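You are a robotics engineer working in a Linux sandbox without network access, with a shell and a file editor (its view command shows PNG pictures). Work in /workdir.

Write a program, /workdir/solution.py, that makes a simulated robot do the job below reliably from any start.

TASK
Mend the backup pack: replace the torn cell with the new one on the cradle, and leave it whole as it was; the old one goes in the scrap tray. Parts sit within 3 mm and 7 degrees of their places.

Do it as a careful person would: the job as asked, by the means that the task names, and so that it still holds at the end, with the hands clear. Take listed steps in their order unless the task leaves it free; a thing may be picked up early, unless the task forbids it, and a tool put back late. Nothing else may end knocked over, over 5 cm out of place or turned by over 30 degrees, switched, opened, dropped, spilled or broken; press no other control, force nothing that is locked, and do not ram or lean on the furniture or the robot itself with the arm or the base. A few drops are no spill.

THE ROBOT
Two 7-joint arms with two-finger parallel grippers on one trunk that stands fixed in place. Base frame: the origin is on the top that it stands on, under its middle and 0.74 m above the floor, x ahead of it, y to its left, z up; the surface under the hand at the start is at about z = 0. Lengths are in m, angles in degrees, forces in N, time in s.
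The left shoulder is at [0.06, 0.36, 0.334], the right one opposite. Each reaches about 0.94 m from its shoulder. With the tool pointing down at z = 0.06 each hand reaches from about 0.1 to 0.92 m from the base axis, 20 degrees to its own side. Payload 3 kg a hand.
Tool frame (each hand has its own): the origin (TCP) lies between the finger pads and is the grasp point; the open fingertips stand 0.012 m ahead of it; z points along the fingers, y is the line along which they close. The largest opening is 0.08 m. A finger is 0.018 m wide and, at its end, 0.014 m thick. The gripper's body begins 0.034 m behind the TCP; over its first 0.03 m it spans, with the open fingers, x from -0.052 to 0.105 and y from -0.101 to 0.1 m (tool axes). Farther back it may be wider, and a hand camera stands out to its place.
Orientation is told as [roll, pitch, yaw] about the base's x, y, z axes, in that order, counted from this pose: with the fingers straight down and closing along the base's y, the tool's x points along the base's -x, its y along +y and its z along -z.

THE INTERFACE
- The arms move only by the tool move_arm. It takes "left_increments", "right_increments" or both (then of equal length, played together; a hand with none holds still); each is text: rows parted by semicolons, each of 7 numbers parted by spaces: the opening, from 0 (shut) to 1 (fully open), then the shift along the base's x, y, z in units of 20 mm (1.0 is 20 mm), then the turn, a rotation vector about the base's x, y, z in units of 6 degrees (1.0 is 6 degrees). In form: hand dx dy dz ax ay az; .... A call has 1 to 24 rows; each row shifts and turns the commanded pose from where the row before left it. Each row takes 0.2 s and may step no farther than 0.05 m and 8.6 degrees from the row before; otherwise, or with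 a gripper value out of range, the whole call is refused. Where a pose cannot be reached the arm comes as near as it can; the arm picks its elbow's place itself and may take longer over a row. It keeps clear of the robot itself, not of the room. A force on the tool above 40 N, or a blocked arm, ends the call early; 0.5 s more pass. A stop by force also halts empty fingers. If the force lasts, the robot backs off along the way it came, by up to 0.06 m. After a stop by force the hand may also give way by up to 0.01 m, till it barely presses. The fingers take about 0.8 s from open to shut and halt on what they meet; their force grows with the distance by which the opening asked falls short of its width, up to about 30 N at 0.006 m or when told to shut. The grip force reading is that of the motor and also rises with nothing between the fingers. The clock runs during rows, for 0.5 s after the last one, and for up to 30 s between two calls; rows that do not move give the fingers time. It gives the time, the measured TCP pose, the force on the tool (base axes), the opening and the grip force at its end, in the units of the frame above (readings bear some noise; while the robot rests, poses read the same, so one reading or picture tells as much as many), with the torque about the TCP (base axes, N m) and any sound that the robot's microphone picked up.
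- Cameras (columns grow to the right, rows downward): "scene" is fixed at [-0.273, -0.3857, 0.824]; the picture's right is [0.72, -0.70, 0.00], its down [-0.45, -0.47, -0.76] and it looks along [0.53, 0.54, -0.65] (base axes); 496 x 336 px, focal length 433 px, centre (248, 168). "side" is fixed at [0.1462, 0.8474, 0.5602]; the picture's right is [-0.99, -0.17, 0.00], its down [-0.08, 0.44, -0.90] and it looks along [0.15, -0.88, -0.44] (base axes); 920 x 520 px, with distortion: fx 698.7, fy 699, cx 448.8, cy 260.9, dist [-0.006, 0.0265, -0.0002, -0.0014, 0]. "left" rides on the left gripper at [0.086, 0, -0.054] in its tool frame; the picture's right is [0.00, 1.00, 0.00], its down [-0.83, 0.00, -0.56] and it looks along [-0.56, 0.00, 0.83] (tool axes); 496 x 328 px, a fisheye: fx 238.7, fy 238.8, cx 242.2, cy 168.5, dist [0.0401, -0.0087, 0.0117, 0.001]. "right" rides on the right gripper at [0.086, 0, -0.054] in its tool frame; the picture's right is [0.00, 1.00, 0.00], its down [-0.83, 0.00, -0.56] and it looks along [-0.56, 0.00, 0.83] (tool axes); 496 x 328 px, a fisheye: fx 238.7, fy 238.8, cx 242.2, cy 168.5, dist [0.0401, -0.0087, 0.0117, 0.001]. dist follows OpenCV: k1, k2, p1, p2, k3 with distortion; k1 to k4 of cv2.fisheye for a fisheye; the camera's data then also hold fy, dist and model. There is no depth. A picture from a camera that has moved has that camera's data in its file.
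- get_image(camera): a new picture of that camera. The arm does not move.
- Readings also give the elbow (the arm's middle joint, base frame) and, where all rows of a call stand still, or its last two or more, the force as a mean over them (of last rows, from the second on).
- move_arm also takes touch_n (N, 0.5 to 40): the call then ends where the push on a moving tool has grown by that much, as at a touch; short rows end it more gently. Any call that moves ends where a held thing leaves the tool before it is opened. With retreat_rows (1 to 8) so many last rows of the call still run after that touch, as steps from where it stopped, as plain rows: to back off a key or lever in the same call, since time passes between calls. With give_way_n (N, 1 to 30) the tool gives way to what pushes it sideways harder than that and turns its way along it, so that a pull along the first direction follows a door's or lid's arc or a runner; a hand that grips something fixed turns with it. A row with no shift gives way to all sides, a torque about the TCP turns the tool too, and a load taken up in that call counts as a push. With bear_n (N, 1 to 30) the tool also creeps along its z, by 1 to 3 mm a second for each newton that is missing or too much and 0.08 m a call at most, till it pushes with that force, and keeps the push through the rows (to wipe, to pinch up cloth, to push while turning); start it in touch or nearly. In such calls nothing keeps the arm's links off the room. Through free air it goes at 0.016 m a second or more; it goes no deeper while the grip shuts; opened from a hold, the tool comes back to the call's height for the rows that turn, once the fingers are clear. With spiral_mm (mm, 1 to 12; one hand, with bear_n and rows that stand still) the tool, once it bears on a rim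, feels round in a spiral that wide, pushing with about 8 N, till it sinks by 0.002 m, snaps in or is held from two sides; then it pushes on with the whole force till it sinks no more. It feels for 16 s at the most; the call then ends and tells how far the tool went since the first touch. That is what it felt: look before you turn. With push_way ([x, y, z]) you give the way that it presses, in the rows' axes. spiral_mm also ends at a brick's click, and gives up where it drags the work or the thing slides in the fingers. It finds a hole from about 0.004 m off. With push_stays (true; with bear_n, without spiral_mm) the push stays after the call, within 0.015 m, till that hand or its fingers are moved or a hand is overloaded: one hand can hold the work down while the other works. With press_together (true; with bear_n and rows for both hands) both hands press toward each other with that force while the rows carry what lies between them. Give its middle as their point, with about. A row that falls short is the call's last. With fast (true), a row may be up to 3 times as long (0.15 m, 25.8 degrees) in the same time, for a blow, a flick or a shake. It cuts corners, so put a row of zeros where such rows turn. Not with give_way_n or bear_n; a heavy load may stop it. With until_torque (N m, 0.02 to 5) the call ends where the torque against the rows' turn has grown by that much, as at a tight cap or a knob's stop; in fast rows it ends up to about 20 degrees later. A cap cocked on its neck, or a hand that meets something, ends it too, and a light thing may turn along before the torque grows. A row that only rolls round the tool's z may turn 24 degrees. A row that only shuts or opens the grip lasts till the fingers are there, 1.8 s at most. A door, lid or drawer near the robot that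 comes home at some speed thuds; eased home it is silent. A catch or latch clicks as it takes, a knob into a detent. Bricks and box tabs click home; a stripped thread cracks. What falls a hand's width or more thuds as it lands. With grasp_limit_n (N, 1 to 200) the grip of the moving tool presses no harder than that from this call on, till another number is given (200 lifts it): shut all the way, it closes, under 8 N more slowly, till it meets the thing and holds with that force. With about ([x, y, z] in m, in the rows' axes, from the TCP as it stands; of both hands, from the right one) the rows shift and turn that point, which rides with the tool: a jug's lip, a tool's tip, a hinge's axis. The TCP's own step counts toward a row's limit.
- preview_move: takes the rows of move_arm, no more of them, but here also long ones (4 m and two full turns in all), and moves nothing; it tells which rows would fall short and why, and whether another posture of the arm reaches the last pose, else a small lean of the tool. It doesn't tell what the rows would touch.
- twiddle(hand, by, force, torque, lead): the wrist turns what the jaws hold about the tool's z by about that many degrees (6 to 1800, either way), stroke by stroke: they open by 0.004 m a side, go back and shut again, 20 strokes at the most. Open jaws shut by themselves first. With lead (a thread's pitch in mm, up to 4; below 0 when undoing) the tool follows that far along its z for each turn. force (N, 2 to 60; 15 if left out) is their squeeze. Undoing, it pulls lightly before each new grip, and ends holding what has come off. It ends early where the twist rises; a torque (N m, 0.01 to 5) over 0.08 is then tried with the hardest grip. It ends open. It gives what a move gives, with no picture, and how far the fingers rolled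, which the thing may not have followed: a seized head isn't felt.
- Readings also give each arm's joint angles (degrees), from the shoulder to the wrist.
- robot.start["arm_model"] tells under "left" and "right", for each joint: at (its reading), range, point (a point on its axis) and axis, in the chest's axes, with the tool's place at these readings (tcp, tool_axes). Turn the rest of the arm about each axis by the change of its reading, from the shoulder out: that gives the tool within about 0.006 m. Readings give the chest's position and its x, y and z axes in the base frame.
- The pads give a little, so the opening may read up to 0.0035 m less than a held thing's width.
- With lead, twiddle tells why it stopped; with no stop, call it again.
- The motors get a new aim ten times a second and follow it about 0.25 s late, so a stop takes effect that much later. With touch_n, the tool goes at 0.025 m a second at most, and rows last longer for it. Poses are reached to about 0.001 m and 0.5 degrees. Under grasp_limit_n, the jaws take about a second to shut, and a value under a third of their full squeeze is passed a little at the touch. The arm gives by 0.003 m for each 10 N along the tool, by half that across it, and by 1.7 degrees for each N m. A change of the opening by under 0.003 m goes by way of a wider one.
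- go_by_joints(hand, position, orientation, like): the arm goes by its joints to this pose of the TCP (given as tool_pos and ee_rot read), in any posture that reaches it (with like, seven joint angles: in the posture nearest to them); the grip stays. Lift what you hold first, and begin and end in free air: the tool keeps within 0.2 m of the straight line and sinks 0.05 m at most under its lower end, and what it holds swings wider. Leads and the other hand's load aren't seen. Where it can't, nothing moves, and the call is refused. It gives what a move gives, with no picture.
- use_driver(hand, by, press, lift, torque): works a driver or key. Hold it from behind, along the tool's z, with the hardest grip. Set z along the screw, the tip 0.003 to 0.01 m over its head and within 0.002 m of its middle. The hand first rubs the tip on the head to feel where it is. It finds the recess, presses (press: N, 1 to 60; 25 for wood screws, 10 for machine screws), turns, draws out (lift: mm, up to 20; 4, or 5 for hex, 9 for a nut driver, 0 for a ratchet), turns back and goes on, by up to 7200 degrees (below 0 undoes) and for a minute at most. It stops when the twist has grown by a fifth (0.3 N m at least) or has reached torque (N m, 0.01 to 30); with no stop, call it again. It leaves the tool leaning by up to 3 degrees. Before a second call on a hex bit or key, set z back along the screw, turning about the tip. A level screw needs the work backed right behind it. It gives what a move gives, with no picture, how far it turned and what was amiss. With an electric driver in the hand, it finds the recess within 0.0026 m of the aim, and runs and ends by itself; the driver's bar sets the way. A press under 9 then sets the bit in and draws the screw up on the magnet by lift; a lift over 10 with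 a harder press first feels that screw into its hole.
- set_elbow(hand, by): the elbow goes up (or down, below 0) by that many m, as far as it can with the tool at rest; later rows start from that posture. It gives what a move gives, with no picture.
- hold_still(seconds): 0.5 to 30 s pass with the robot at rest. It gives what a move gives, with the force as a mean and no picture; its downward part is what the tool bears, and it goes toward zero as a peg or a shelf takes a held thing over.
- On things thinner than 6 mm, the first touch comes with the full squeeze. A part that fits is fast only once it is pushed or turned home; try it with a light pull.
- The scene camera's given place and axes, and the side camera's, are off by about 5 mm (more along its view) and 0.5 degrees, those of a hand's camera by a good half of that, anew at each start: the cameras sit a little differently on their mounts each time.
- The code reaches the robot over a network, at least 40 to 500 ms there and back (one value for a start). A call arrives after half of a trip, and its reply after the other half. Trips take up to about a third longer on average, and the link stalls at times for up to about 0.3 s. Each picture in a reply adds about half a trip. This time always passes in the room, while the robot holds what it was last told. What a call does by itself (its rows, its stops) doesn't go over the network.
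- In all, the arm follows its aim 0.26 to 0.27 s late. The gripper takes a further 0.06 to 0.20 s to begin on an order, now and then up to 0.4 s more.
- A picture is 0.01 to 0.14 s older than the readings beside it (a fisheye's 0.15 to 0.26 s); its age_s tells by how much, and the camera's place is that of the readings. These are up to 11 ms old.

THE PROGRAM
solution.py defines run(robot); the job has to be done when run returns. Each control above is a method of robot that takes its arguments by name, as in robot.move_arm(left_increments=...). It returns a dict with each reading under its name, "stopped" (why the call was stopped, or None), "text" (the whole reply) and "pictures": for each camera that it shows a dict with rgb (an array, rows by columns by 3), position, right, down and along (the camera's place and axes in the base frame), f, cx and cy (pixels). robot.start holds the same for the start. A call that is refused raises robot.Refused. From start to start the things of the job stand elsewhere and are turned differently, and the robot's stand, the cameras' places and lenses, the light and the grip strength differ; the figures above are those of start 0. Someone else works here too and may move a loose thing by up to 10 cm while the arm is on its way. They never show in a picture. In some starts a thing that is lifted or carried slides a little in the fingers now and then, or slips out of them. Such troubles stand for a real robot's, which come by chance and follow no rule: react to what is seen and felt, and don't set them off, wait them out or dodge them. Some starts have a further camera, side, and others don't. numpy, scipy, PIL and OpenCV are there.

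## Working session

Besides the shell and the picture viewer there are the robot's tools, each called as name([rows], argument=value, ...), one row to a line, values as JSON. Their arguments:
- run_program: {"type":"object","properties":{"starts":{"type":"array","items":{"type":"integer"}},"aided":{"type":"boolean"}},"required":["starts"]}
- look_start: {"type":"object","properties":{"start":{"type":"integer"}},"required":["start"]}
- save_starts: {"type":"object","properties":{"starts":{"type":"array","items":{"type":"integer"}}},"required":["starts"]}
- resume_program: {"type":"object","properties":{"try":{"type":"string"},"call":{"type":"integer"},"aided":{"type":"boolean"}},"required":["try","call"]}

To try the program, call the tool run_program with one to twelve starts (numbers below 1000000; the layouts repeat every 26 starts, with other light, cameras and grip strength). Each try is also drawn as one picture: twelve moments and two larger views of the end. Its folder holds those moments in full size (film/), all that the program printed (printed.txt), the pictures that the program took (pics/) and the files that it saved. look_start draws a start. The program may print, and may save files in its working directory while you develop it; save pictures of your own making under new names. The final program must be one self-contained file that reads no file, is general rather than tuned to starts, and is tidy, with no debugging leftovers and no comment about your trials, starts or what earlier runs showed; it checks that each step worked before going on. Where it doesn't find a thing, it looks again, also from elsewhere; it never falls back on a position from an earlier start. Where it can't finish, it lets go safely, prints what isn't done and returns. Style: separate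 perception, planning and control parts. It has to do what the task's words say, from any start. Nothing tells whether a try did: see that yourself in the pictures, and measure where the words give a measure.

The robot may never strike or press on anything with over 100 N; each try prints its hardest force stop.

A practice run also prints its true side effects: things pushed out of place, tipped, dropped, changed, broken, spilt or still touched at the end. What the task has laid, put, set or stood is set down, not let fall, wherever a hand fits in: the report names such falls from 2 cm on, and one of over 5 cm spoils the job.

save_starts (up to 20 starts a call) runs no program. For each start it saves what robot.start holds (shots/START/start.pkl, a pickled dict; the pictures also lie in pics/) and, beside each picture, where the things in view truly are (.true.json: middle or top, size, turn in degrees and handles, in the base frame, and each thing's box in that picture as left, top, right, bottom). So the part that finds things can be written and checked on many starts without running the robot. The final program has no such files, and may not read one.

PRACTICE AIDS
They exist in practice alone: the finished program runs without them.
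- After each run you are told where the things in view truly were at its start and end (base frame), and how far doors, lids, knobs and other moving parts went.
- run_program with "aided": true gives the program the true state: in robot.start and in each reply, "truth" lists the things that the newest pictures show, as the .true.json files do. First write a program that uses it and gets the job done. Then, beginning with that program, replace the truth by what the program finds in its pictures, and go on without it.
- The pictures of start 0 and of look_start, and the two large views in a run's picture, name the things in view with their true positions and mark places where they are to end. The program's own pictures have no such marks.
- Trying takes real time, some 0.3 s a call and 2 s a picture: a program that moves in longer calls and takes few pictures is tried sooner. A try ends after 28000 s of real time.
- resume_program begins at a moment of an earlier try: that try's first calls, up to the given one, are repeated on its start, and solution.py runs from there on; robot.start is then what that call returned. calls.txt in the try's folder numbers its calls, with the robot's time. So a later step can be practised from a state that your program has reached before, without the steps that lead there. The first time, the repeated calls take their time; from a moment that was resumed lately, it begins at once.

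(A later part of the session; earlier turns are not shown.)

```bash
cd /workdir && cat src/g_task.py
```

```text
# ======================================================================================
# The task
# ======================================================================================

ATTEMPTS = 8
LOOK_HEIGHT = 0.05      # over a grip, for the last look at a thing
HOVER_HEIGHT = 0.012    # over a seat, for the last look at how a thing is held
PUSH_FORCE = 22.0       # the most that a part is pushed home with
SEARCH_STEPS = ((0, 0), (0, 0), (1, 0), (-1, 0), (0, 0.8), (0, -0.8), (2, 0), (-2, 0))  # mm, round a seat


class GiveUp(Exception):
    """The job can't be finished."""


class Job:
    def __init__(self, robot):
        self.right, self.left = Arm(robot, "right"), Arm(robot, "left")
        self.arm = None
        self.lid, self.board = new_lid(), new_board()
        self.clips = [new_clip("near clip"), new_clip("far clip")]
        self.torn_cell, self.new_cell = new_cell("torn cell"), new_cell("new cell")
        self.pack, self.tray, self.cradle, self.leaflet = new_pack(), new_tray(), new_cradle(), new_leaflet()
        self.covers = [self.lid, self.board, *self.clips]
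        things = [*self.covers, self.torn_cell, self.new_cell, self.pack, self.tray, self.cradle, self.leaflet]
        self.scene = Scene(things, [self.right.shape, self.left.shape])
        self.mat = None

    def steps(self):
        return [("look over the bench", self.get_ready),
                *[(f"take off the {part.name}", partial(self.take_off, part)) for part in self.covers],
                ("find the torn cell", self.find_torn_cell),
                ("put the torn cell in the scrap tray", self.scrap_torn_cell),
                *[(f"fit the {part.name}", partial(self.fit, part)) for part in (self.new_cell, *self.covers[::-1])]]

    # ---- Getting about ---------------------------------------------------------------

    def use(self, arm):
        """One arm works at a time; the other is turned out of its way."""
        if arm is not self.arm:
            (self.left if arm is self.right else self.right).swing_to(REST_BEARING)
            self.arm = arm
            arm.swing_to(WORK_BEARING)

    def way_to(self, hand):
        return self.scene.route(self.arm.shape, self.arm.pose, hand, self.arm.width, self.arm.load)

    def can_get_to(self, hand):
        way = self.way_to(raised(hand, LOOK_HEIGHT))
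        return way is not None and self.arm.can_follow(way + [hand])

    def go_to(self, hand):
        arm, way = self.arm, self.way_to(hand)
        if way is None:
            raise Mishap("there is no clear way")
        if distance(arm.aim, arm.pose) > 0.004 or angle_between(arm.aim, arm.pose) > 1.5:
            arm.aim = arm.pose
        if not arm.follow(way, step=0.025 if arm.load else 0.035) or distance(arm.pose, hand) > 0.015:
            raise Mishap("the hand fell short of where it was sent")

    # ---- Looking ---------------------------------------------------------------------

    def look_from(self, hands, most=None):
        """Pictures from those of the hand's poses that are in the clear."""
        views = []
        for hand in hands:
            if len(views) != most and self.arm.shape.reaches(hand) and self.scene.clear(
                    self.arm.shape, hand, self.arm.width, self.arm.load, margin=0.015):
                self.go_to(hand)
                views.append(self.arm.look())
        return views

    def look_down_on(self, pose, height, most=2):
        """Pictures of a place from so high above it, and from different sides."""
        eye = self.arm.camera.mount[:3, 3]
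        views = []
        for side in (0.045, -0.045)[:most]:
            turns = [make_pose(pitch=pitch, yaw=self.arm.shape.sign * yaw)
                     for pitch in (28, 12) for yaw in (0, 45, 90, 135, 180, -45)]
            place = np.array([pose[0, 3], pose[1, 3] + side * (most > 1), height])
            views += self.look_from([shifted(turn, place + (0, 0, up) - transform(turn, eye))
                                     for up in (0, 0.06) for turn in turns], most=1)
        return views

    def look_over_bench(self):
        sign = self.arm.shape.sign
        return self.look_from([make_pose((0.42, -0.06 * sign, 0.36), pitch=30),
                               make_pose((0.36, 0.16 * sign, 0.35), pitch=32, yaw=15 * sign)])

    def survey(self, views):
        """Notes where the things round the pack stand, and where the mat is bare."""
        for thing in (self.leaflet, self.tray, self.cradle):
            pose = search(views, thing, [thing.rest_z])
            if pose is not None:
                thing.pose = pose
        self.mat = FreeMat(views, self.pack)

    def get_ready(self):
        for arm in (self.left, self.right):
            arm.follow([at_height(arm.aim, SWING_Z)])
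        overviews = []
        for arm in (self.left, self.right):
            self.use(arm)
            views = self.look_over_bench()
            overviews += views
            self.lid.pose = search(views, self.lid, [LID_Z])
            if self.lid.pose is None:
                raise GiveUp("the pack is nowhere to be seen")
            if self.lid.pose[1, 0] < 0:
                self.lid.pose = self.lid.pose @ make_pose(yaw=180)
            self.pack.pose = at_height(self.lid.pose, 0)
            learn_white(views, self.lid)
            self.survey(views)
            over = self.lid.pose[:3, 3] + (0, 0, 0.07)
            close = self.look_from([make_pose(over, 0, pitch, arm.shape.sign * yaw)
                                    for pitch, yaw in ((10, 0), (0, 90), (10, 175))])
            pose = calibrate(close, self.lid) if len(close) > 1 else None
            if pose is None:
                raise GiveUp("the lid's outline can't be made out")
            self.lid.pose, self.pack.pose = pose, at_height(pose, 0)
        self.survey(overviews)
        self.lid.seat = self.lid.pose
        self.board.seat = raised(self.pack.pose, BOARD_Z)
        for clip, offset in zip(self.clips, CLIP_OFFSETS):
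            clip.seat = self.pack.pose @ make_pose((0, offset, CLIP_Z))
        for part in self.covers:
            part.pose = part.seat

    def find_again(self, thing):
        """Seeks a thing that is not where it was: first near there, then on the whole bench."""
        heights = thing.rest_z + np.array([0, 0.008, 0.026, 0.042])
        last = self.pack.pose if thing.pose is None else thing.pose
        for _ in range(3):
            views = self.look_down_on(last, 0.24)
            pose = search(views, thing, heights, ANYHOW, around=last) if views else None
            if pose is not None:
                thing.pose = levelled(thing, pose)
                return
            last = search(self.look_over_bench(), thing, heights, ANYHOW)
            if last is None:
                break
        raise Mishap(f"the {thing.name} is nowhere to be seen")

    def is_still_there(self, thing):
        """Looks from where the hand is and notes the thing's pose; tells whether that is as thought."""
        known, view = thing.pose, self.arm.look()
        pose = best_fit([view], thing, [known], LYING)
        if pose is None:
            pose = search([view], thing, [known[2, 3]], around=known)
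        if pose is None:
            self.find_again(thing)
            return False
        thing.pose = pose
        return distance(pose, known) < 0.006 and angle_between(pose, known) < 6

    def find_torn_cell(self):
        for height in (0.17, 0.2, 0.15):
            views = self.look_down_on(self.pack.pose, height)
            slot = find_torn_slot(views, self.torn_cell, self.pack) if views else None
            if slot is not None:
                self.torn_cell.pose = self.torn_cell.seat = self.new_cell.seat = slot
                return
        raise GiveUp("no one cell stands out as torn")

    def check_hold(self):
        """Measures how the load lies in the fingers now."""
        load = self.arm.load
        hold = measure_hold(self.arm.look(), load.thing, load.hold)
        if hold is not None:
            load.hold = hold

    # ---- Picking up ------------------------------------------------------------------

    def opening_at(self, load, pose):
        """How wide the fingers open round a thing there; between the pack's cells there is no room."""
        if load.thing.round and load.thing.is_in_seat(pose):
            return load.width() + 0.0008
        return min(FULL_OPENING, load.width() + 0.014)

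    def first_goal(self, arm, load, goals, preview=False):
        """The first of the goals at which the arm can put down what it holds like that."""
        thing = load.thing
        for goal in goals:
            seated = thing.is_in_seat(goal)
            if seated and not suits_seat(load):
                return None
            if self.scene.workable(arm.shape, load, goal, self.opening_at(load, goal), MARGIN if seated else 0.009):
                if not preview or self.can_get_to(goal @ inverse(load.hold)):
                    return goal
        return None

    def grips(self, thing, pose, goals=None):
        """Each arm and hold that can pick the thing up at the pose and, if given, bring it to a goal."""
        arms = sorted((self.right, self.left), key=lambda arm: arm is not self.arm)
        for arm, hold in itertools.product(arms, holds_for(thing)):
            load = Load(thing, hold)
            if thing.is_in_seat(pose) and not suits_seat(load):
                continue
            if self.scene.workable(arm.shape, load, pose, self.opening_at(load, pose)):
                if goals is None or self.first_goal(arm, Load(thing, squared(thing, hold)), goals) is not None:
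                    yield arm, load

    def choose_grip(self, thing, goals):
        for arm, load in itertools.chain(self.grips(thing, thing.pose, goals()), self.grips(thing, thing.pose)):
            self.use(arm)
            if self.can_get_to(thing.pose @ inverse(load.hold)):
                return load
        self.find_again(thing)
        raise Mishap(f"no hand gets at the {thing.name}")

    def pick_up(self, thing, goals):
        for _ in range(4):
            load = self.choose_grip(thing, goals)
            self.arm.opening = FULL_OPENING
            self.go_to(raised(thing.pose @ inverse(load.hold), LOOK_HEIGHT))
            if self.is_still_there(thing):
                break
        else:
            raise Mishap(f"the {thing.name} can't be pinned down")
        arm, hand = self.arm, thing.pose @ inverse(load.hold)
        width, opening = load.width(), self.opening_at(load, thing.pose)
        arm.set_fingers(opening)
        arm.follow([arm.aim_for(raised(hand, 0.022))], step=0.015)
        arm.settle(raised(hand, 0.022), tolerance=0.0004 if opening - width < 0.004 else 0.0008)
        arm.lower(arm.pose[2, 3] - hand[2, 3], touch=12)
        if arm.pose[2, 3] > hand[2, 3] + 0.003:
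            raise Mishap(f"the fingers met something on their way to the {thing.name}")
        arm.set_fingers(0)
        if not width - 0.004 < arm.width < width + 0.003:
            arm.release(opening + 0.003)
            raise Mishap(f"the fingers didn't close on the {thing.name}")
        arm.load = Load(thing, squared(thing, inverse(arm.pose) @ thing.pose))
        arm.rise(0.016, step=0.004)
        arm.rise(0.03, step=0.015)
        self.check_hold()

    # ---- Putting down ----------------------------------------------------------------

    def hand_for(self, goal):
        return goal @ inverse(self.arm.load.hold)

    def let_go(self, opening):
        self.arm.release(opening)
        self.arm.rise(0.016, step=0.004)
        self.arm.rise(LOOK_HEIGHT - 0.016)

    def set_down(self, goal):
        """Lowers the load till it rests at the goal, and lets go."""
        arm, thing = self.arm, self.arm.load.thing
        self.check_hold()
        arm.follow([arm.aim_for(raised(self.hand_for(goal), 0.035))], step=0.015)
        arm.lower(0.027, touch=3) or arm.lower(0.015, touch=2.5)
        if thing.pose[2, 3] > goal[2, 3] + 0.005:
            arm.rise(0.03)
            self.survey(self.look_over_bench())
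            raise Mishap(f"something is in the way of the {thing.name}")
        resting = make_pose((*thing.pose[:2, 3], goal[2, 3]), yaw=yaw_of(thing.pose))
        self.let_go(arm.width + 0.014)
        thing.pose = resting

    def push_home(self, goal):
        """One try at lowering the load into its seat; tells whether it went home."""
        arm, thing = self.arm, self.arm.load.thing
        hand = self.hand_for(goal)
        arm.settle(at_height(hand, arm.pose[2, 3]))
        free_force = arm.force[2]
        arm.sounds.clear()
        arm.lower(arm.pose[2, 3] - hand[2, 3] - 0.001, touch=8)
        for _ in range(12):
            push, lack = arm.force[2] - free_force, arm.pose[2, 3] - hand[2, 3]
            if arm.sounds[-1:] == ["snap"] or (thing.round and push > 6 and lack < 0.0015):
                return True
            if push > PUSH_FORCE or lack < -0.004:
                break
            arm.play([raised(arm.aim, -0.0012)])
        return False

    def seat(self, goal):
        """Puts the load in its seat and looks whether it sits there."""
        arm, thing = self.arm, self.arm.load.thing
        hover = HOVER_HEIGHT + 0.008 * thing.round
        self.go_to(raised(self.hand_for(goal), LOOK_HEIGHT + 0.01))
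        self.check_hold()
        arm.follow([arm.aim_for(raised(self.hand_for(goal), LOOK_HEIGHT))])
        if arm.lower(LOOK_HEIGHT - hover, touch=4):
            arm.rise(0.006)
        for step in SEARCH_STEPS:
            self.check_hold()
            if not suits_seat(arm.load):
                break
            if self.push_home(goal @ nudge((*step, 0, 0, 0, 0))):
                self.let_go(max(self.opening_at(arm.load, goal), arm.width + 0.0035))
                return self.sits_home(thing)
            arm.rise(self.hand_for(goal)[2, 3] + hover - arm.aim[2, 3], step=0.005)
        raise Mishap(f"the {thing.name} doesn't go home")

    def sits_home(self, thing):
        self.arm.set_fingers(FULL_OPENING)
        pose = best_fit([self.arm.look()], thing, [thing.seat], (3, 3, 1, 1, 3, 3))
        if pose is None:
            self.find_again(thing)
        else:
            thing.pose = levelled(thing, pose)
        fast = thing.round or self.arm.sounds[-1:] == ["snap"]
        return fast and distance(thing.pose, thing.seat) < 0.0028 and angle_between(thing.pose, thing.seat) < 4

    def park(self, goal):
        self.go_to(raised(self.hand_for(goal), LOOK_HEIGHT))
        self.set_down(goal)
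        return True

    def put_in_tray(self, goal):
        self.go_to(raised(self.hand_for(goal), 0.09))
        if not self.is_still_there(self.tray):
            return False
        self.set_down(goal)
        self.arm.set_fingers(FULL_OPENING)
        self.is_still_there(self.torn_cell)
        return self.tray.gap(self.torn_cell.pose[None, :3, 3])[0] < 0

    # ---- Moving a thing, with another attempt after each mishap -----------------------

    def parking(self, thing, near):
        """Places to lay a thing that leave room for the fingers and, if it is tall, for the hand."""
        gripped = [(part.pose, part.width / 2 + 0.025) for part in self.covers if part is not thing]
        worked_at = [(other.pose, 0.085 if thing is self.lid else 0.05)
                     for other in (self.pack, self.tray, self.cradle) if other.pose is not None]
        return parking_goals(thing, self.scene, self.mat, self.right.shape, near, gripped + worked_at)

    def move(self, thing, goals, put):
        """Brings the thing to one of the goals. Where one grip can't do it, it is gripped anew on the mat."""
        trouble = f"the {thing.name} doesn't stay where it is put"
        for _ in range(ATTEMPTS):
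            try:
                if not self.arm.load:
                    self.pick_up(thing, goals)
                goal = self.first_goal(self.arm, self.arm.load, goals(), preview=True)
                if goal is None:
                    self.set_aside(thing, goals())
                elif put(goal):
                    return
            except Mishap as mishap:
                trouble = str(mishap)
                print(f"Trying again: {trouble}.")
                self.back_off()
        raise GiveUp(trouble)

    def set_aside(self, thing, goals):
        arm = self.arm
        spots = (spot for spot in self.parking(thing, thing.seat)
                 if self.first_goal(arm, arm.load, [spot]) is not None and next(self.grips(thing, spot, goals), None))
        spot = self.first_goal(arm, arm.load, spots, preview=True)
        if spot is None:
            raise Mishap(f"there is no place for the {thing.name}")
        self.park(spot)

    def back_off(self):
        with suppress(Mishap):
            self.arm.rise(max(0.01, 0.13 - self.arm.aim[2, 3]), step=0.012)

    def thrifty_spot(self, parts, choices=25):
        """A place for the first of the parts that leaves places for all the others; None if none does."""
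        part, *later = parts
        load, known, tried = Load(part, next(holds_for(part))), part.pose, []
        for spot in self.parking(part, self.pack.pose):
            if len(tried) == choices:
                break
            if any(distance(spot, other) < 0.04 for other in tried) or self.first_goal(self.right, load, [spot]) is None:
                continue
            part.pose = spot
            leaves_room = not later or self.thrifty_spot(later, choices=1) is not None
            part.pose = known
            if leaves_room:
                return spot
            tried.append(spot)
        return None

    def take_off(self, part):
        spot = self.thrifty_spot(self.covers[self.covers.index(part):] + [self.new_cell])

        def goals():
            spots = self.parking(part, self.pack.pose)
            return sorted(spots, key=lambda other: spot is None or not np.allclose(other, spot))

        self.move(part, goals, self.park)

    def scrap_torn_cell(self):
        if self.tray.pose is None:
            self.find_again(self.tray)
        self.move(self.torn_cell, lambda: tray_goals(self.torn_cell, self.tray), self.put_in_tray)

    def fit(self, part):
        self.use(self.right)
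        if part is self.new_cell:
            self.survey(self.look_over_bench())
            part.pose = None if self.cradle.pose is None else raised(self.cradle.pose, CELL_Z)
            self.find_again(part)
        self.move(part, partial(seat_goals, part), self.seat)

    def stand_clear(self):
        """Sets down what is still held, and takes the hand away."""
        arm = self.arm
        if arm and arm.load:
            with suppress(Mishap):
                thing = arm.load.thing
                spot = self.first_goal(arm, arm.load, self.parking(thing, thing.pose), preview=True)
                if spot is not None:
                    self.park(spot)
        with suppress(Mishap):
            if arm and arm.load:
                arm.lower(arm.pose[2, 3], touch=3)
                self.let_go(arm.width + 0.008)
        if arm:
            arm.rise(max(0.0, 0.33 - arm.aim[2, 3]))


def run(robot):
    job = Job(robot)
    steps = job.steps()
    try:
        while steps:
            steps[0][1]()
            steps.pop(0)
    except (GiveUp, Mishap, robot.Refused) as trouble:
        print(f"Stopped: {trouble}. Not done: {'; '.join(name for name, _ in steps)}.")
    else:
        print("The new cell is in, the pack is closed and the torn cell lies in the scrap tray.")
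    with suppress(robot.Refused):
        job.stand_clear()
```

```bash
cd /workdir && cat src/c_vision.py src/d_search.py
```

```text
# ======================================================================================
# Perception: pictures and outlines
# ======================================================================================

COLOURS = {  # hue, saturation and value, once the lid's top counts as white
    "white": ((0, 360), (0.0, 0.2), (0.5, 9.0)),
    "black": ((0, 360), (0.0, 0.5), (0.0, 0.56)),
    "grey": ((0, 360), (0.0, 0.25), (0.2, 9.0)),
    "green": ((95, 170), (0.17, 1.0), (0.14, 9.0)),
    "yellow": ((35, 72), (0.35, 1.0), (0.25, 9.0)),
    "red": ((-35, 20), (0.4, 1.0), (0.2, 9.0)),
    "blue": ((207, 240), (0.33, 1.0), (0.22, 9.0)),
    "mat": ((188, 207), (0.24, 1.0), (0.25, 9.0)),
}

TONES = {  # what falls on the way out of a thing of that colour, and by how much at least
    "white": (lambda r, g, b: np.minimum(r, b), 0.07),
    "black": (lambda r, g, b: -np.maximum(r, b), 0.08),
    "green": (lambda r, g, b: g - np.maximum(r, b), 0.03),
    "yellow": (lambda r, g, b: np.minimum(r, g) - 0.8 * b, 0.06),
    "red": (lambda r, g, b: r - g, 0.10),
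    "blue": (lambda r, g, b: b - 0.95 * g, 0.04),
}


@dataclass
class Camera:
    """What has been learnt of a hand's camera: its pose in the hand's frame, and its colour cast."""
    mount: np.ndarray = None
    white: np.ndarray = None


class View:
    """One picture of a hand's fisheye camera."""

    def __init__(self, picture, camera, hand, opening):
        self.raw = picture["rgb"].astype(np.float32)
        self.camera, self.hand, self.opening = camera, hand, opening
        self.focal = np.array([picture["f"], picture["fy"]])
        self.centre = np.array([picture["cx"], picture["cy"]])
        self.lens = np.append(np.asarray(picture["dist"])[::-1], 1.0)
        if camera.mount is None:
            given = make_pose(picture["position"])
            axes = np.column_stack([picture["right"], picture["down"], picture["along"]])
            given[:3, :3] = Rotation.from_matrix(axes).as_matrix()
            camera.mount = inverse(hand) @ given
        self.balance()

    def balance(self):
        white = self.camera.white
        if white is None:
            paleness = self.raw.min(2)
            white = np.median(self.raw[paleness >= np.percentile(paleness, 80)], 0)
        self.rgb = self.raw / white.astype(np.float32)
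        self.hsv = cv2.cvtColor(cv2.GaussianBlur(self.rgb, (0, 0), 0.7), cv2.COLOR_RGB2HSV)
        self.masks = {}

    @property
    def pose(self):
        return self.hand @ self.camera.mount

    @property
    def eye(self):
        return self.pose[:3, 3]

    def mask(self, colour):
        """1 where the picture has the colour, or one of several parted by spaces."""
        if colour not in self.masks:
            hue, saturation, value = np.moveaxis(self.hsv, 2, 0)
            found = np.zeros(hue.shape, bool)
            for (h0, h1), (s0, s1), (v0, v1) in (COLOURS[name] for name in colour.split()):
                found |= (((hue - h0) % 360 <= h1 - h0) & (s0 <= saturation) & (saturation <= s1)
                          & (v0 <= value) & (value <= v1))
            self.masks[colour] = found.astype(np.float32)
        return self.masks[colour]

    def project(self, points, mount_step=None):
        pose = self.pose if mount_step is None else self.pose @ mount_step
        local = transform(inverse(pose), points)
        across = np.maximum(np.hypot(local[..., 0], local[..., 1]), 1e-9)
        angle = np.arctan2(across, local[..., 2])
        scale = angle * np.polyval(self.lens, angle ** 2) / across
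        return local[..., :2] * scale[..., None] * self.focal + self.centre

    def rays(self, pixels):
        flat = (np.asarray(pixels, float) - self.centre) / self.focal
        angles = np.linspace(0, 1.5, 600)
        angle = np.interp(np.linalg.norm(flat, axis=-1), angles * np.polyval(self.lens, angles ** 2), angles)
        local = np.concatenate([unit(flat) * np.sin(angle)[..., None], np.cos(angle)[..., None]], -1)
        return local @ self.pose[:3, :3].T

    def on_level(self, pixels, z):
        """Where the pixels' rays meet the level plane at height z."""
        rays = self.rays(pixels)
        return self.eye + rays * ((z - self.eye[2]) / np.minimum(rays[..., 2], -1e-3))[..., None]

    def in_picture(self, points):
        pixels = self.project(points)
        framed = np.all((pixels > 3) & (pixels < np.array(self.raw.shape[1::-1]) - 4), -1)
        return framed & (np.linalg.norm((pixels - self.centre) / self.focal, axis=-1) < 1.1)

    def shows(self, points):
        """Whether each point is in the picture and not behind a finger."""
        shown = self.in_picture(points)
        to_hand = inverse(self.hand)
        eye, local = transform(to_hand, self.eye), transform(to_hand, points)
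        for box in finger_boxes(self.opening):
            shown &= ~box.hides(eye, local, margin=0.002)
        return shown


def sample(image, pixels):
    """The image's values at the pixels, which may have any shape (..., 2)."""
    flat = np.asarray(pixels, np.float32)
    flat = flat.reshape(-1, flat.shape[-2] if flat.ndim > 2 else 1, 2)
    values = cv2.remap(image, flat, None, cv2.INTER_LINEAR, borderMode=cv2.BORDER_REPLICATE)
    return values.reshape(np.shape(pixels)[:-1] + image.shape[2:])


@dataclass
class Edges:
    """Points of a thing's outline, and where one picture has the edges that go with them."""
    view: View
    points: np.ndarray
    pixels: np.ndarray
    normals: np.ndarray
    sought: int

    def misses(self, pose, mount_step=None):
        pixels = self.view.project(transform(pose, self.points), mount_step)
        return np.sum((pixels - self.pixels) * self.normals, -1)


def find_edges(view, solid, others, pose, reach):
    """Seeks the solid's outline within so many pixels of where the pose puts it."""
    eye = transform(inverse(pose), view.eye)
    points, ways, inward = solid.outline(eye)
    shown = view.shows(transform(pose, points))
    for other in others:
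        shown &= ~other.hides(eye, points, margin=-0.0004)
    points, ways, inward = points[shown], ways[shown], inward[shown]
    if not len(points):
        return Edges(view, points, np.zeros((0, 2)), np.zeros((0, 2)), 0)
    pixels = view.project(transform(pose, points))
    normals = unit(view.project(transform(pose, points + 0.0005 * ways)) - pixels)[:, ::-1] * (1, -1)
    inward = view.project(transform(pose, points + 0.0005 * inward)) - pixels
    normals *= -np.sign(np.sum(normals * inward, -1, keepdims=True))

    def across(image, offsets):
        return sample(image, pixels[:, None] + offsets[..., None] * normals[:, None])

    offsets = np.arange(-reach - 2.5, reach + 2.6, 0.5)
    tone, least = TONES[solid.colour]
    tones = tone(*np.moveaxis(across(view.rgb, offsets), 2, 0))
    falls = ndimage.correlate1d(tones, -np.sign(np.arange(-4, 5)) / 4, axis=1) / least
    peaks = (falls > 1) & (falls >= ndimage.maximum_filter1d(falls, 5, axis=1))
    merit = np.where(peaks, np.minimum(falls / 3, 1) - 0.3 * np.abs(offsets) / reach, 0)[:, 5:-5]
    found, offset = merit.max(1) > 0, offsets[5:-5][merit.argmax(1)]
    for _ in range(2):  # the edge lies where the colour is half way from inside to outside
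        colours = across(view.rgb, offset[:, None] + np.arange(-2.75, 2.8, 0.5))
        inside, outside = colours[:, :2].mean(1, keepdims=True), colours[:, -2:].mean(1, keepdims=True)
        step = inside - outside
        share = np.sum((colours[:, 2:-2] - outside) * step, -1) / np.maximum(np.sum(step * step, -1), 1e-6)
        offset = offset - 2 + 0.5 * np.clip(share, 0, 1).sum(1)
    pixels = pixels + offset[:, None] * normals
    return Edges(view, points[found], pixels[found], normals[found], len(points))


def all_edges(views, solids, pose, reach):
    return [find_edges(view, solid, [other for other in solids if other is not solid], pose, reach)
            for view in views for solid in solids if solid.colour]


@dataclass
class Fit:
    pose: np.ndarray
    share: float    # of the outline in view that was found where the pose puts it
    count: float    # points found there


def fit_outline(views, solids, guess, slack, reaches=(14, 8, 4, 2), mount_slack=(0,) * 6):
    """Moves the guessed pose till the outline meets the pictures' edges.

    slack tells how far the guess may be off along and about its axes, in mm and degrees.
    With mount_slack the camera's place on its mount is corrected as well.
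    """
    slack = np.append(slack, mount_slack).astype(float)
    free = slack > 0
    camera = views[0].camera
    mount, pose, step = camera.mount, guess, np.zeros(12)
    for reach in reaches:
        edges = [e for e in all_edges(views, solids, pose, reach) if len(e.points)]
        if not edges:
            return Fit(guess, 0.0, 0)
        back, scale = inverse(camera.mount) @ mount, max(0.4, reach / 5)

        def residuals(values):
            step[free] = values
            moved, mount_step = guess @ nudge(step[:6]), back @ nudge(step[6:])
            misses = np.concatenate([e.misses(moved, mount_step) for e in edges])
            return np.append(scale * np.sign(misses) * np.sqrt(np.log1p((misses / scale) ** 2)), values / slack[free])

        step[free] = least_squares(residuals, step[free], method="lm", ftol=1e-4, max_nfev=150).x
        pose, camera.mount = guess @ nudge(step[:6]), mount @ nudge(step[6:])
    edges = all_edges(views, solids, pose, 2)
    count = sum(float(np.sum(np.exp(-(e.misses(pose) / 1.5) ** 2))) for e in edges)
    return Fit(pose, count / max(1, sum(e.sought for e in edges)), count)


# ======================================================================================
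# Perception: finding things
# ======================================================================================

class BenchMap:
    """The pictures' colours laid out on level planes over a part of the bench."""

    def __init__(self, views, low, high, step):
        self.views, self.low, self.step = views, np.asarray(low, float), step
        self.grid = np.stack(np.meshgrid(*(np.arange(a, b, step) for a, b in zip(low, high)), indexing="ij"), -1)
        self.levels, self.layers = {}, {}

    def layer(self, colour, z):
        """How far each place at that height has the colour, from -1 to 1; 0 where none shows it."""
        z = round(z / self.step) * self.step
        if z not in self.levels:
            points = np.dstack([self.grid, np.full(self.grid.shape[:2], z)])
            self.levels[z] = [(view, view.project(points), view.in_picture(points)) for view in self.views]
        if (colour, z) not in self.layers:
            votes = sum((2 * sample(view.mask(colour), pixels) - 1) * shown for view, pixels, shown in self.levels[z])
            self.layers[colour, z] = votes / np.maximum(1, sum(shown for _, _, shown in self.levels[z]))
        return self.layers[colour, z]

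    def score(self, probes, pose):
        """For each place of a thing turned like the pose: how well its probes meet their colours."""
        rows, columns = self.grid.shape[:2]
        total = np.zeros((rows, columns))
        for colour, points, weight in probes:
            for point in transform(pose, points):
                i, j = np.round(point[:2] / self.step).astype(int)
                if abs(i) < rows and abs(j) < columns:
                    total[max(0, -i):rows - max(0, i), max(0, -j):columns - max(0, j)] += (
                        self.layer(colour, point[2])[max(0, i):rows + min(0, i), max(0, j):columns + min(0, j)]
                        * (weight / len(points)))
        return total


def rim_points(solid, outward):
    """Points round a solid's top face, so far outside its edge."""
    half = np.maximum(solid.half[:2] + outward, 0)
    ring = [(x, y) for x in np.linspace(-1, 1, 7) for y in np.linspace(-1, 1, 5) if max(abs(x), abs(y)) == 1]
    top = solid.half[2] * (0.5 if isinstance(solid, Rod) else 1.0)
    return np.c_[np.array(ring) * half, np.full(len(ring), top)] + solid.centre


def colour_share(views, colour, points):
    """The share of the points in view that have the colour; 0 if none is in view."""
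    values = np.concatenate([sample(view.mask(colour), view.project(points))[view.shows(points)] for view in views])
    return float(values.mean()) if len(values) else 0.0


def likeness(views, thing, pose):
    """How well the thing's colours show where the pose puts them, and not round it; 0 to 1."""
    eye = transform(inverse(pose), views[-1].eye)
    body, *marks = [colour_share(views, solid.colour, transform(pose, solid.face(eye)))
                    for solid in thing.solids if solid.colour]
    around = colour_share(views, thing.solids[0].colour, transform(pose, rim_points(thing.solids[0], 0.007)))
    return min(1.0, body / 0.5) * min(1.0, 0.5 + min(marks, default=1.0)) * min(1.0, 1.4 - around)


def candidates(views, thing, z, low, high, most=4):
    """Rough poses at which the pictures have a patch of the thing's colour and shape."""
    body = thing.solids[0]
    step = float(np.clip(min(body.half[:2]) / 8, 0.004, 0.006))
    probes = [(body.colour, rim_points(body, -1.5 * step), 1.0), (body.colour, rim_points(body, 0.006 + step), -0.8)]
    bench = BenchMap(views, low, high, step)
    yaws = np.arange(-45, 46, 3.0) if thing.rest_pitch else np.arange(0, 180, 5.0)
    scores = np.array([bench.score(probes, make_pose((0, 0, z), 0, thing.rest_pitch, yaw)) for yaw in yaws])
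    best, poses = scores.max(0), []
    while len(poses) < most and best.max() > 0.35:
        place = np.unravel_index(best.argmax(), best.shape)
        yaw = yaws[scores[(slice(None), *place)].argmax()]
        poses.append(make_pose((*bench.grid[place], z), 0, thing.rest_pitch, yaw))
        best[np.linalg.norm(bench.grid - bench.grid[place], axis=-1) < 0.6 * body.half[0]] = -9
    return poses


LYING = (8, 8, 0, 0, 0, 5)       # slack of a thing that lies level at a known height
ANYHOW = (8, 8, 8, 10, 10, 5)
HELD = (4, 0.5, 2, 0.5, 5, 0.7)  # the pads let it slide and turn only in their plane


def best_fit(views, thing, guesses, slack, reaches=(8, 4, 2)):
    """The pose that suits the pictures best, starting from any of the guesses; None if none does."""
    slack = np.multiply(slack, (1, 1, 1, not thing.round, 1, 1))
    best, best_merit = None, 0.35
    for guess in guesses:
        fit = fit_outline(views, thing.solids, guess, slack, reaches)
        merit = fit.share * likeness(views, thing, fit.pose) if fit.count >= 25 else 0.0
        if merit > best_merit + 0.01:
            best, best_merit = fit.pose, merit
    return best


def search(views, thing, heights, slack=LYING, around=None):
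    """Seeks a thing near a place, or on the whole bench."""
    low, high = ((0.0, -0.5), (0.8, 0.6)) if around is None else (around[:2, 3] - 0.25, around[:2, 3] + 0.25)
    guesses = [pose for z in heights for pose in candidates(views, thing, z, low, high)]
    two_ended = any(abs(solid.centre[0]) > 0.01 for solid in thing.solids[1:])
    if two_ended:
        guesses += [pose @ make_pose(yaw=180) for pose in guesses]
    pose = best_fit(views, thing, guesses, slack)
    if pose is not None and not two_ended and thing.pose is not None and pose[:3, 0] @ thing.pose[:3, 0] < 0:
        pose = pose @ make_pose(yaw=180)
    return pose


def measure_hold(view, thing, expected):
    """The held thing's pose in the hand's frame, or None if the picture doesn't show it."""
    steps = sorted(itertools.product((0, -3, 3, -7, 7), (0, -4), (0, -5, 5, -12, 12)), key=np.linalg.norm)
    guesses = [view.hand @ nudge((x, 0, z, 0, pitch, 0)) @ expected for x, z, pitch in steps]
    slack = np.abs(expected[:3, :3].T) @ np.reshape(HELD, (2, 3)).T
    pose = best_fit([view], thing, guesses, slack.T.ravel(), reaches=(6, 3, 2))
    return None if pose is None else levelled(thing, inverse(view.hand) @ pose)


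def learn_white(views, lid):
    """Takes the camera's colour cast from the lid's top."""
    points = transform(lid.pose, rim_points(lid.solids[0], -0.015))
    views[0].camera.white = np.median(np.vstack([sample(v.raw, v.project(points))[v.shows(points)] for v in views]), 0)
    for view in views:
        view.balance()


def calibrate(views, lid):
    """Corrects the camera's mount by views of the closed lid from several sides; gives the lid's pose."""
    fit = fit_outline(views, lid.solids, lid.pose, LYING, (20, 14, 8, 4, 2), mount_slack=(4, 4, 6, 0.5, 0.5, 0.5))
    return fit.pose if fit.share > 0.55 else None


def find_torn_slot(views, cell, pack):
    """The pose of the slot whose cell shows bare metal, with x to its plus end; None if unclear."""
    slots = [pack.pose @ make_pose((offset, 0, CELL_Z), yaw=90) for offset in CELL_OFFSETS]
    bare = [np.mean([colour_share([view], "grey", transform(slot, cell.solids[0].face(transform(inverse(slot), view.eye))))
                     for view in views]) for slot in slots]
    second, first = np.sort(bare)[-2:]
    slot = slots[int(np.argmax(bare))]
    marks = np.array([(x, y, 0.008) for x in (cell.solids[1].centre[0], CONTACT_X) for y in (-0.003, 0, 0.003)])
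    plus, minus = (colour_share(views, "red", transform(slot, marks * (end, 1, 1))) for end in (1, -1))
    if first - second < 0.2 or abs(plus - minus) < 0.3:
        return None
    return slot if plus > minus else slot @ make_pose(yaw=180)


class FreeMat:
    """How far each place lies from anything that isn't bare mat round the pack."""
    STEP = 0.005

    def __init__(self, views, pack):
        bench = BenchMap(views, (0.0, -0.5), (0.8, 0.7), self.STEP)
        points = np.dstack([bench.grid, np.zeros(bench.grid.shape[:2])])
        bare = np.any([(sample(view.mask("mat"), view.project(points)) > 0.5) & view.shows(points) for view in views], 0)
        patches, _ = ndimage.label(ndimage.binary_opening(ndimage.median_filter(bare, 3), iterations=2))
        near = np.linalg.norm(bench.grid - pack.pose[:2, 3], axis=-1) < 0.2
        self.low, self.room = bench.low, ndimage.distance_transform_edt(np.isin(patches, patches[near & (patches > 0)]))

    def margin(self, points):
        index = np.clip(np.round((points[..., :2] - self.low) / self.STEP).astype(int), 0, np.array(self.room.shape) - 1)
        return self.STEP * self.room[index[..., 0], index[..., 1]]
```

```bash
cd /workdir && cat src/e_planning.py src/f_control.py; cat dev.py
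```

```text
# ======================================================================================
# Planning
# ======================================================================================

WORK_BEARING, REST_BEARING = 40, -125   # an arm's turn about its base, toward the middle
NEAREST, FARTHEST = 0.33, 0.78          # from its shoulder, a hand works with the elbow up
MARGIN = 0.004                          # the least gap that is planned for

HAND_POINTS = np.vstack([box.surface() for box in (
    Box((0.04, 0.196, 0.01), (0, 0, 0.039)), Box((0.06, 0.204, 0.065), (0, 0, 0.074)),   # body
    Box((0.03, 0.04, 0.045), (0.037, 0, 0.0565)),                                        # box on its back
    Box((0.03, 0.04, 0.02), (-0.09, 0, 0.054)), Box((0.09, 0.04, 0.035), (-0.075, 0, 0.08)))])  # camera


class ArmShape:
    """Where an arm's links are for a pose of its hand, with the elbow up."""

    def __init__(self, shoulder):
        self.shoulder = np.asarray(shoulder, float)
        self.sign = -np.sign(self.shoulder[1])

    def middle_yaw(self, position):
        """The hand's yaw at which the last joint is in the middle of its range."""
        x, y = position[:2] - self.shoulder[:2]
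        return np.degrees(np.arctan2(y, x)) + 45 * self.sign

    def reaches(self, hand):
        tips, wrist = np.linalg.norm((transform(hand, [(0, 0, 0), (0, 0, 0.2)]) - self.shoulder)[:, :2], axis=1)
        return (NEAREST <= min(tips + 0.03, wrist) and wrist <= FARTHEST and tilt_of(hand) < 50
                and abs(wrapped(yaw_of(hand) - self.middle_yaw(hand[:3, 3]))) < 148)

    def spheres(self, hand):
        """Centres and radii of spheres round the wrist and the forearm."""
        up = hand[:3, 2]
        top = hand[:3, 3] + 0.207 * up
        back = (self.shoulder - top) * (1, 1, 0)
        back = unit(back - (back @ up) * up)
        wrist, bulge = top + 0.088 * back, self.sign * 0.075 * np.cross(back, up)
        span = np.linalg.norm(self.shoulder - wrist)
        line = (self.shoulder - wrist) / span
        along = np.clip((span ** 2 + 0.393 ** 2 - 0.327 ** 2) / (2 * span * 0.393), -1, 1)
        forearm = along * line + np.sqrt(1 - along ** 2) * unit((0, 0, 1) - line[2] * line)
        centres = [transform(hand, (0.045, -0.045 * self.sign, 0.135))]
        centres += [top - down * up for down in (0.08, 0.04, -0.01)] + [(top + wrist) / 2]
        centres += [wrist + way * forearm for way in (0, 0.06, 0.12, 0.18, 0.24)]
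        centres += [wrist + bulge + way * forearm for way in (0, 0.06, 0.12)]
        return np.array(centres), np.array([0.03] + [0.048] * 4 + [0.055] * 8)

    def between(self, start, end, step=0.02, turn=8.0):
        """Poses on the way, turning the way round that the last joint allows."""
        ends = []
        for pose in (start, end):
            roll, pitch, yaw = angles_of(pose)
            ends.append(np.array([*pose[:3, 3], roll, pitch, wrapped(yaw, self.middle_yaw(pose[:3, 3]))]))
        change = ends[1] - ends[0]
        count = max(1, int(np.ceil(max(np.linalg.norm(change[:3]) / step, np.abs(change[3:]).sum() / turn))))
        return [make_pose(state[:3], *state[3:]) for state in np.linspace(*ends, count + 1)[1:]]

    def resting_links(self):
        """The arm's column and shoulder while it is turned away."""
        foot, neck = self.shoulder * (1, 1, 0), self.shoulder * (1, 1, 0.6)
        across = transform(make_pose(yaw=self.sign * REST_BEARING), (0, 0.072, 0))
        return [Capsule(foot, neck, 0.078), Capsule(foot + (-0.02, 0, 0.04), foot + (-0.1, 0, 0.04), 0.095),
                Capsule(neck, self.shoulder + across, 0.074), Capsule(neck, self.shoulder - across, 0.074)]


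@dataclass
class Load:
    thing: Thing
    hold: np.ndarray    # its pose in the hand's frame

    def width(self):
        by_the_ends = abs(self.hold[1, 0]) > 0.7
        return 2 * self.thing.solids[0].half[0] if by_the_ends else self.thing.width


class Scene:
    """All that a hand has to keep clear of."""

    def __init__(self, things, arm_shapes):
        self.things = things
        self.fixed = [link for shape in arm_shapes for link in shape.resting_links()]
        self.fixed += [Capsule((-0.01, 0, 0), (-0.01, 0, 0.12), 0.07), Capsule((-0.03, 0, 0.12), (-0.15, 0, 0.6), 0.05)]

    def clear(self, shape, hand, opening, load=None, margin=MARGIN, hosts=()):
        """Whether the arm fits there. The fingers and the load may come close to the hosts."""
        centres, radii = shape.spheres(hand)
        tips = np.vstack([box.centre + box.half * CORNERS for box in finger_boxes(opening)])
        if load:
            tips = np.vstack([tips, transform(load.hold, load.thing.surface)])
        points = np.vstack([centres, transform(hand, HAND_POINTS), transform(hand, tips)])
        radii = np.append(radii, np.zeros(len(points) - len(radii)))
        if (points[:, 2] - radii)[:-len(tips)].min() < margin:
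            return False
        others = [thing for thing in self.things if thing.pose is not None and not (load and thing is load.thing)]
        for obstacle in self.fixed + others:
            gaps = obstacle.gap(points) - radii
            if (gaps[:-len(tips)] if obstacle in hosts else gaps).min() < margin:
                return False
        return True

    def hosts(self, thing, pose):
        """The things in or on which the thing lies at that pose."""
        points = transform(pose, thing.surface)
        return [other for other in self.things if other.pose is not None and other.gap(points).min() < 0.006]

    def workable(self, shape, load, pose, opening, margin=MARGIN):
        """Whether the arm can hold the load like that at the pose, and come straight up from there."""
        hand = pose @ inverse(load.hold)
        if not shape.reaches(hand):
            return False
        hosts = self.hosts(load.thing, pose)
        return all(self.clear(shape, raised(hand, up), opening, load, margin, hosts) for up in (0, 0.04, 0.09))

    def route(self, shape, start, end, opening, load=None):
        """The lowest way that goes up, across and down in the clear; None if there is none."""
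        crossing = shape.between(start, end)
        halfway = crossing[len(crossing) // 2]
        detours = [[]] + [[shifted(halfway, (x, y, 0) - halfway[:3, 3])] for x, y in ((0.27, 0.08 * shape.sign), (0.36, 0))]
        lowest = max(start[2, 3], end[2, 3])
        for z, detour in itertools.product(lowest + np.array([0, 0.02, 0.04, 0.06, 0.09, 0.13, 0.2, 0.3]), detours):
            stops = [at_height(pose, z) for pose in (start, *detour, end)]
            poses = [pose for a, b in zip(stops, stops[1:]) for pose in shape.between(a, b)]
            if all(self.clear(shape, raised(pose, -0.012), opening, load) for pose in [stops[0]] + poses):
                return stops + [end]
        return None


CORNERS = np.array(list(itertools.product((-1, 1), repeat=3)))


def holds_for(thing):
    """Ways to grip the thing, the plainest first, each as its pose in the hand."""
    if thing.round:
        ways = [(0, pitch, yaw) for pitch in (0, 10, -10) for yaw in (0, 180)]
        ways += [(roll, pitch, yaw) for pitch in (0, 10, -10) for roll in (8, -8) for yaw in (0, 180)]
        ways += [(0, pitch, yaw) for pitch in (22, -22, 35, -35) for yaw in (0, 180)]
        ways += [(0, pitch, yaw) for pitch in (0, 12, -12, 24, -24, 36, -36) for yaw in (90, -90)]
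    else:
        ways = [(roll, pitch, yaw) for pitch in (0, 20, -20) for yaw in (0, 180) for roll in (0, 3, -3, 6, -6)]
    for roll, pitch, yaw in ways:
        dip = (0.006 * abs(pitch) + (0 if thing.round else 0.02 * abs(roll))) * np.pi / 180  # of the fingers' corners
        yield inverse(make_pose(roll=roll, pitch=pitch, yaw=yaw) @ make_pose((0, 0, thing.grip_z + dip)))


def squared(thing, hold):
    """The hold once the pads have turned the thing square to them and into their middle."""
    axes = np.hstack([hold[:3, :3], -hold[:3, :3]]).T
    result = hold.copy()
    result[:3, :3] = Rotation.align_vectors([(0, 1, 0)], [axes[axes[:, 1].argmax()]])[0].as_matrix() @ hold[:3, :3]
    result[1, 3] = 0
    return levelled(thing, result)


def suits_seat(load):
    """Whether fingers that hold the thing like that have room beside it in the pack."""
    hand = inverse(levelled(load.thing, load.hold))
    return abs(hand[1, 1]) > 0.98 and tilt_of(hand) < 14 and abs(hand[0, 3]) < (0.009 if load.thing.round else 0.025)


def seat_goals(thing):
    """The seat, then the seat rolled a little, for a hand that has to lean away from something."""
    pivot = make_pose(thing.solids[0].centre)
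    rolls = (0,) if thing.round else (0, 2, -2, 4, -4, 6, -6)
    return [thing.seat @ pivot @ make_pose(roll=roll) @ inverse(pivot) for roll in rolls]


def tray_goals(cell, tray):
    offsets = sorted(itertools.product((0, 0.014, -0.014), repeat=2), key=np.linalg.norm)
    return [make_pose(transform(tray.pose, (x, y, TRAY_FLOOR_Z + cell.rest_z)), yaw=yaw)
            for x, y in offsets for yaw in sorted(range(-165, 181, 15), key=abs)]


def parking_goals(thing, scene, mat, shape, near, reserved):
    """Poses on the bare mat in the arm's reach, the handiest first, outside the reserved circles."""
    places = np.array(list(itertools.product(np.arange(0.1, 0.66, 0.015), np.arange(-0.4, 0.5, 0.02), [thing.rest_z])))
    radii = np.linalg.norm((places - shape.shoulder)[:, :2], axis=1)
    places = places[(radii > NEAREST + 0.02) & (radii < FARTHEST - 0.02)]
    underside = thing.surface[thing.surface[:, 2] < thing.surface[:, 2].min() + 1e-4] + (0, 0, 0.004)
    spots = []
    for turn in range(-150, 181, 30):
        turned = make_pose(yaw=yaw_of(near) + turn)
        feet = places[:, None] + transform(turned, underside)
        room = mat.margin(feet).min(1) + 0.005
        middles, feet, room = places[room > 0.012], feet[room > 0.012], room[room > 0.012]
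        for other in scene.things:
            if other is not thing and other.pose is not None:
                room = np.minimum(room, other.gap(feet).min(1))
        for place, radius in reserved:
            room = np.minimum(room, np.linalg.norm(feet[..., :2] - place[:2, 3], axis=-1).min(1) - radius)
        spots += [(np.linalg.norm(middle[:2] - near[:2, 3]) + abs(turn) / 900 - 5 * min(gap, 0.035), shifted(turned, middle))
                  for middle, gap in zip(middles, room) if gap > 0.012]
    return [pose for _, pose in sorted(spots, key=lambda spot: spot[0])]


# ======================================================================================
# Control
# ======================================================================================

FULL_OPENING = 0.08
SWING_Z = 0.42


class Mishap(Exception):
    """A step went wrong in a way that another attempt may put right."""


class Arm:
    def __init__(self, robot, name):
        self.robot, self.name = robot, name
        self.shape = ArmShape(np.add(robot.start["chest position"], robot.start["arm_model"][name]["point"][0]))
        self.camera = Camera()
        self.load = None
        self.sounds = []
        self.read(robot.start)
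        self.aim, self.opening = self.pose, min(self.width, FULL_OPENING)

    def read(self, reply):
        self.pose = make_pose(reply[f"{self.name}_tool_pos"], *reply[f"{self.name}_ee_rot"])
        self.force = np.array(reply[f"{self.name}_wrist_force"])
        self.width = reply[f"{self.name}_gripper_width"]
        self.sounds += re.findall(r"snap|pop|thud", " ".join(re.findall(r"heard:(.*)", reply.get("text", ""))))
        if self.load:
            self.load.thing.pose = self.pose @ self.load.hold

    def rows(self, poses):
        rows = [(self.opening / FULL_OPENING, *(b[:3, 3] - a[:3, 3]) / 0.02, *turn_between(a, b) / 6)
                for a, b in zip([self.aim] + poses, poses)]
        return {f"{self.name}_increments": "; ".join(" ".join(f"{value:.5f}" for value in row) for row in rows)}

    def play(self, poses, **options):
        """Goes through the poses, a row each; tells whether it got to the last."""
        for first in range(0, len(poses), 24):
            batch = poses[first:first + 24]
            reply = self.robot.move_arm(**self.rows(batch), **options)
            self.read(reply)
            if not reply["stopped"]:
                self.aim = batch[-1]
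            elif "on the row's line" in reply["text"]:
                way = [pose for a, b in zip([self.aim] + batch, batch) for pose in self.shape.between(a, b, 0.0002)]
                self.aim = min(way, key=lambda pose: distance(pose, self.pose))
            else:
                self.aim = self.pose
            if self.load and self.width < 0.5 * self.load.thing.width:
                name, self.load = self.load.thing.name, None
                raise Mishap(f"the {name} slipped out of the fingers")
            if reply["stopped"]:
                return False
        return True

    def follow(self, stops, step=0.035, **options):
        poses = [pose for a, b in zip([self.aim] + stops, stops) if distance(a, b) + angle_between(a, b) > 1e-5
                 for pose in self.shape.between(a, b, step)]
        return self.play(poses + [stops[-1]], **options)

    def can_follow(self, stops):
        poses = [pose for a, b in zip([self.aim] + stops, stops) for pose in self.shape.between(a, b, 0.5, 90)]
        return "fall short" not in self.robot.preview_move(**self.rows(poses[:24]))["text"]

    def aim_for(self, target, gain=1.0):
        """The aim that moves the hand by what it still lacks of the target."""
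        aim = shifted(self.aim, gain * (target[:3, 3] - self.pose[:3, 3]))
        aim[:3, :3] = nudge((0, 0, 0, *gain * turn_between(self.pose, target)))[:3, :3] @ aim[:3, :3]
        return aim

    def settle(self, target, tolerance=0.0004):
        """Corrects the aim till the hand is over the target."""
        for _ in range(6):
            miss = np.abs(target[:3, 3] - self.pose[:3, 3]) * (1, 1, 0.3)
            if miss.max() < tolerance and angle_between(self.pose, target) < 1000 * tolerance:
                return
            self.play([self.aim_for(target, 0.7)])

    def lower(self, by, touch):
        """Goes straight down till it meets something with that force; tells whether it did."""
        return not self.follow([raised(self.aim, -by)], step=0.004 if by > 0.015 else 0.002, touch_n=touch)

    def rise(self, by, step=0.02):
        self.follow([raised(self.aim, by)], step)

    def set_fingers(self, opening):
        self.opening = min(opening, FULL_OPENING)
        self.play([self.aim] * 3)

    def release(self, opening):
        self.load = None
        self.set_fingers(opening)

    def look(self):
        return View(self.robot.get_image(camera=self.name)["pictures"][self.name], self.camera, self.pose, self.width)

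    def swing_to(self, bearing):
        """Turns the raised arm about its base, in the posture with the elbow up."""
        self.follow([at_height(self.aim, max(SWING_Z, self.aim[2, 3]))])
        sign, shoulder = self.shape.sign, self.shape.shoulder
        start = sign * self.shape.middle_yaw(self.pose[:3, 3]) - 45
        for turn in np.linspace(start, bearing, 1 + max(1, int(np.ceil(abs(bearing - start) / 56))))[1:]:
            position = transform(make_pose(shoulder * (1, 1, 0), yaw=sign * turn), (0.5, 0, SWING_Z))
            self.read(self.robot.go_by_joints(hand=self.name, position=position.tolist(),
                                              orientation=[0, 0, float(sign * turn)],
                                              like=[float(turn), -10, 0, 117, 0, 73, 0]))
            self.aim = self.pose
import pickle,json,glob,numpy as np
def layout(s):
    o={}
    for f in glob.glob(f'/workdir/shots/{s%26}/pics/*.true.json'):
        for t in json.load(open(f))['things']: o[t['name']]=t
    for f in glob.glob(f'/workdir/runs/008_start{s}/x_*.pkl'):
        for t in pickle.load(open(f,'rb'))['truth'] or []: o.setdefault(t['name'],t)
    return o
import cv2,os,sys
def source(upto='z'):
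    return ''.join(open(f).read() for f in sorted(glob.glob('/workdir/src/*.py')) if os.path.basename(f)[0]<=upto)
exec(compile(source(),'lib','exec'),globals())
def load(f,cam):
    d=pickle.load(open(f,'rb')); v=View(d['pic'],cam,make_pose(d['p'],*d['rpy']),d['w']); v.truth=d.get('truth'); v.file=f; return v
def draw(v,items=(),sc=2,fingers=False,txt=None):
    im=cv2.resize(v.raw[:,:,::-1].astype(np.uint8),None,fx=sc,fy=sc,interpolation=cv2.INTER_CUBIC)
    P=lambda p:tuple(int(x) for x in np.clip(np.round((p+.5)*sc-.5),-9999,9999))
    for solids,pose in items:
        for s in solids:
            pts,_,_=s.outline(transform(inverse(pose),v.eye))
            for p in v.project(transform(pose,pts)): cv2.circle(im,P(p),1,(0,0,255),-1)
        for e in all_edges([v],solids,pose,2):
            for p in e.pixels: cv2.circle(im,P(p),1,(0,255,0),-1)
    if fingers:
        for b in finger_boxes(v.opening):
            for p in v.project(transform(v.hand,b.surface(0.002))): cv2.circle(im,P(p),0,(255,0,255),-1)
    im=np.ascontiguousarray(im[::-1,::-1])
    cv2.putText(im,txt or v.file[-28:],(5,16),0,.5,(0,0,255),2)
    return im
def sheet(ims,cols,out='/workdir/v/a.png'):
    ims=list(ims)
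    while len(ims)%cols: ims.append(ims[0]*0)
    cv2.imwrite(out,np.vstack([np.hstack(ims[i:i+cols]) for i in range(0,len(ims),cols)]))
def fmt(p): return '[%.1f %.1f %.1f | %.1f %.1f %.1f]'%(*(p[:3,3]*1000),*angles_of(p))
STARTS=(0,1,2,5,8,11,15,17,19,21,24,25)
def calib(s,h):
    c=np.array(layout(s)['pack lid']['centre'])
    cam=Camera(); vs=[load(f'/workdir/runs/008_start{s}/x_{h}{n}.pkl',cam) for n in('c0','c1','c2','s0')]
    g=make_pose([c[0],c[1],.079],yaw=90)
    cam.white=np.median(sample(vs[3].raw,vs[3].project(transform(g,[[x,y,-.015] for x in(-.07,-.05,.05,.07) for y in(-.04,-.03,.03,.04)]))),0)
    for v in vs: v.balance()
    fit_outline(vs[:3],new_lid().solids,g,(10,10,0,0,0,3),mount_slack=(4,4,6,.5,.5,.5))
    return cam
def rv(run,n,cam=None):
    d=pickle.load(open(glob.glob(f'/workdir/runs/{run}/v{n:03d}.pkl')[0],'rb')); d['pic']['rgb']=cv2.imdecode(d['pic']['rgb'],1)
    v=View(d['pic'],cam or Camera(d['mount'],d['white']),d['hand'],d['w']); v.d=d; v.file=f'{run} v{n}'; return v
```

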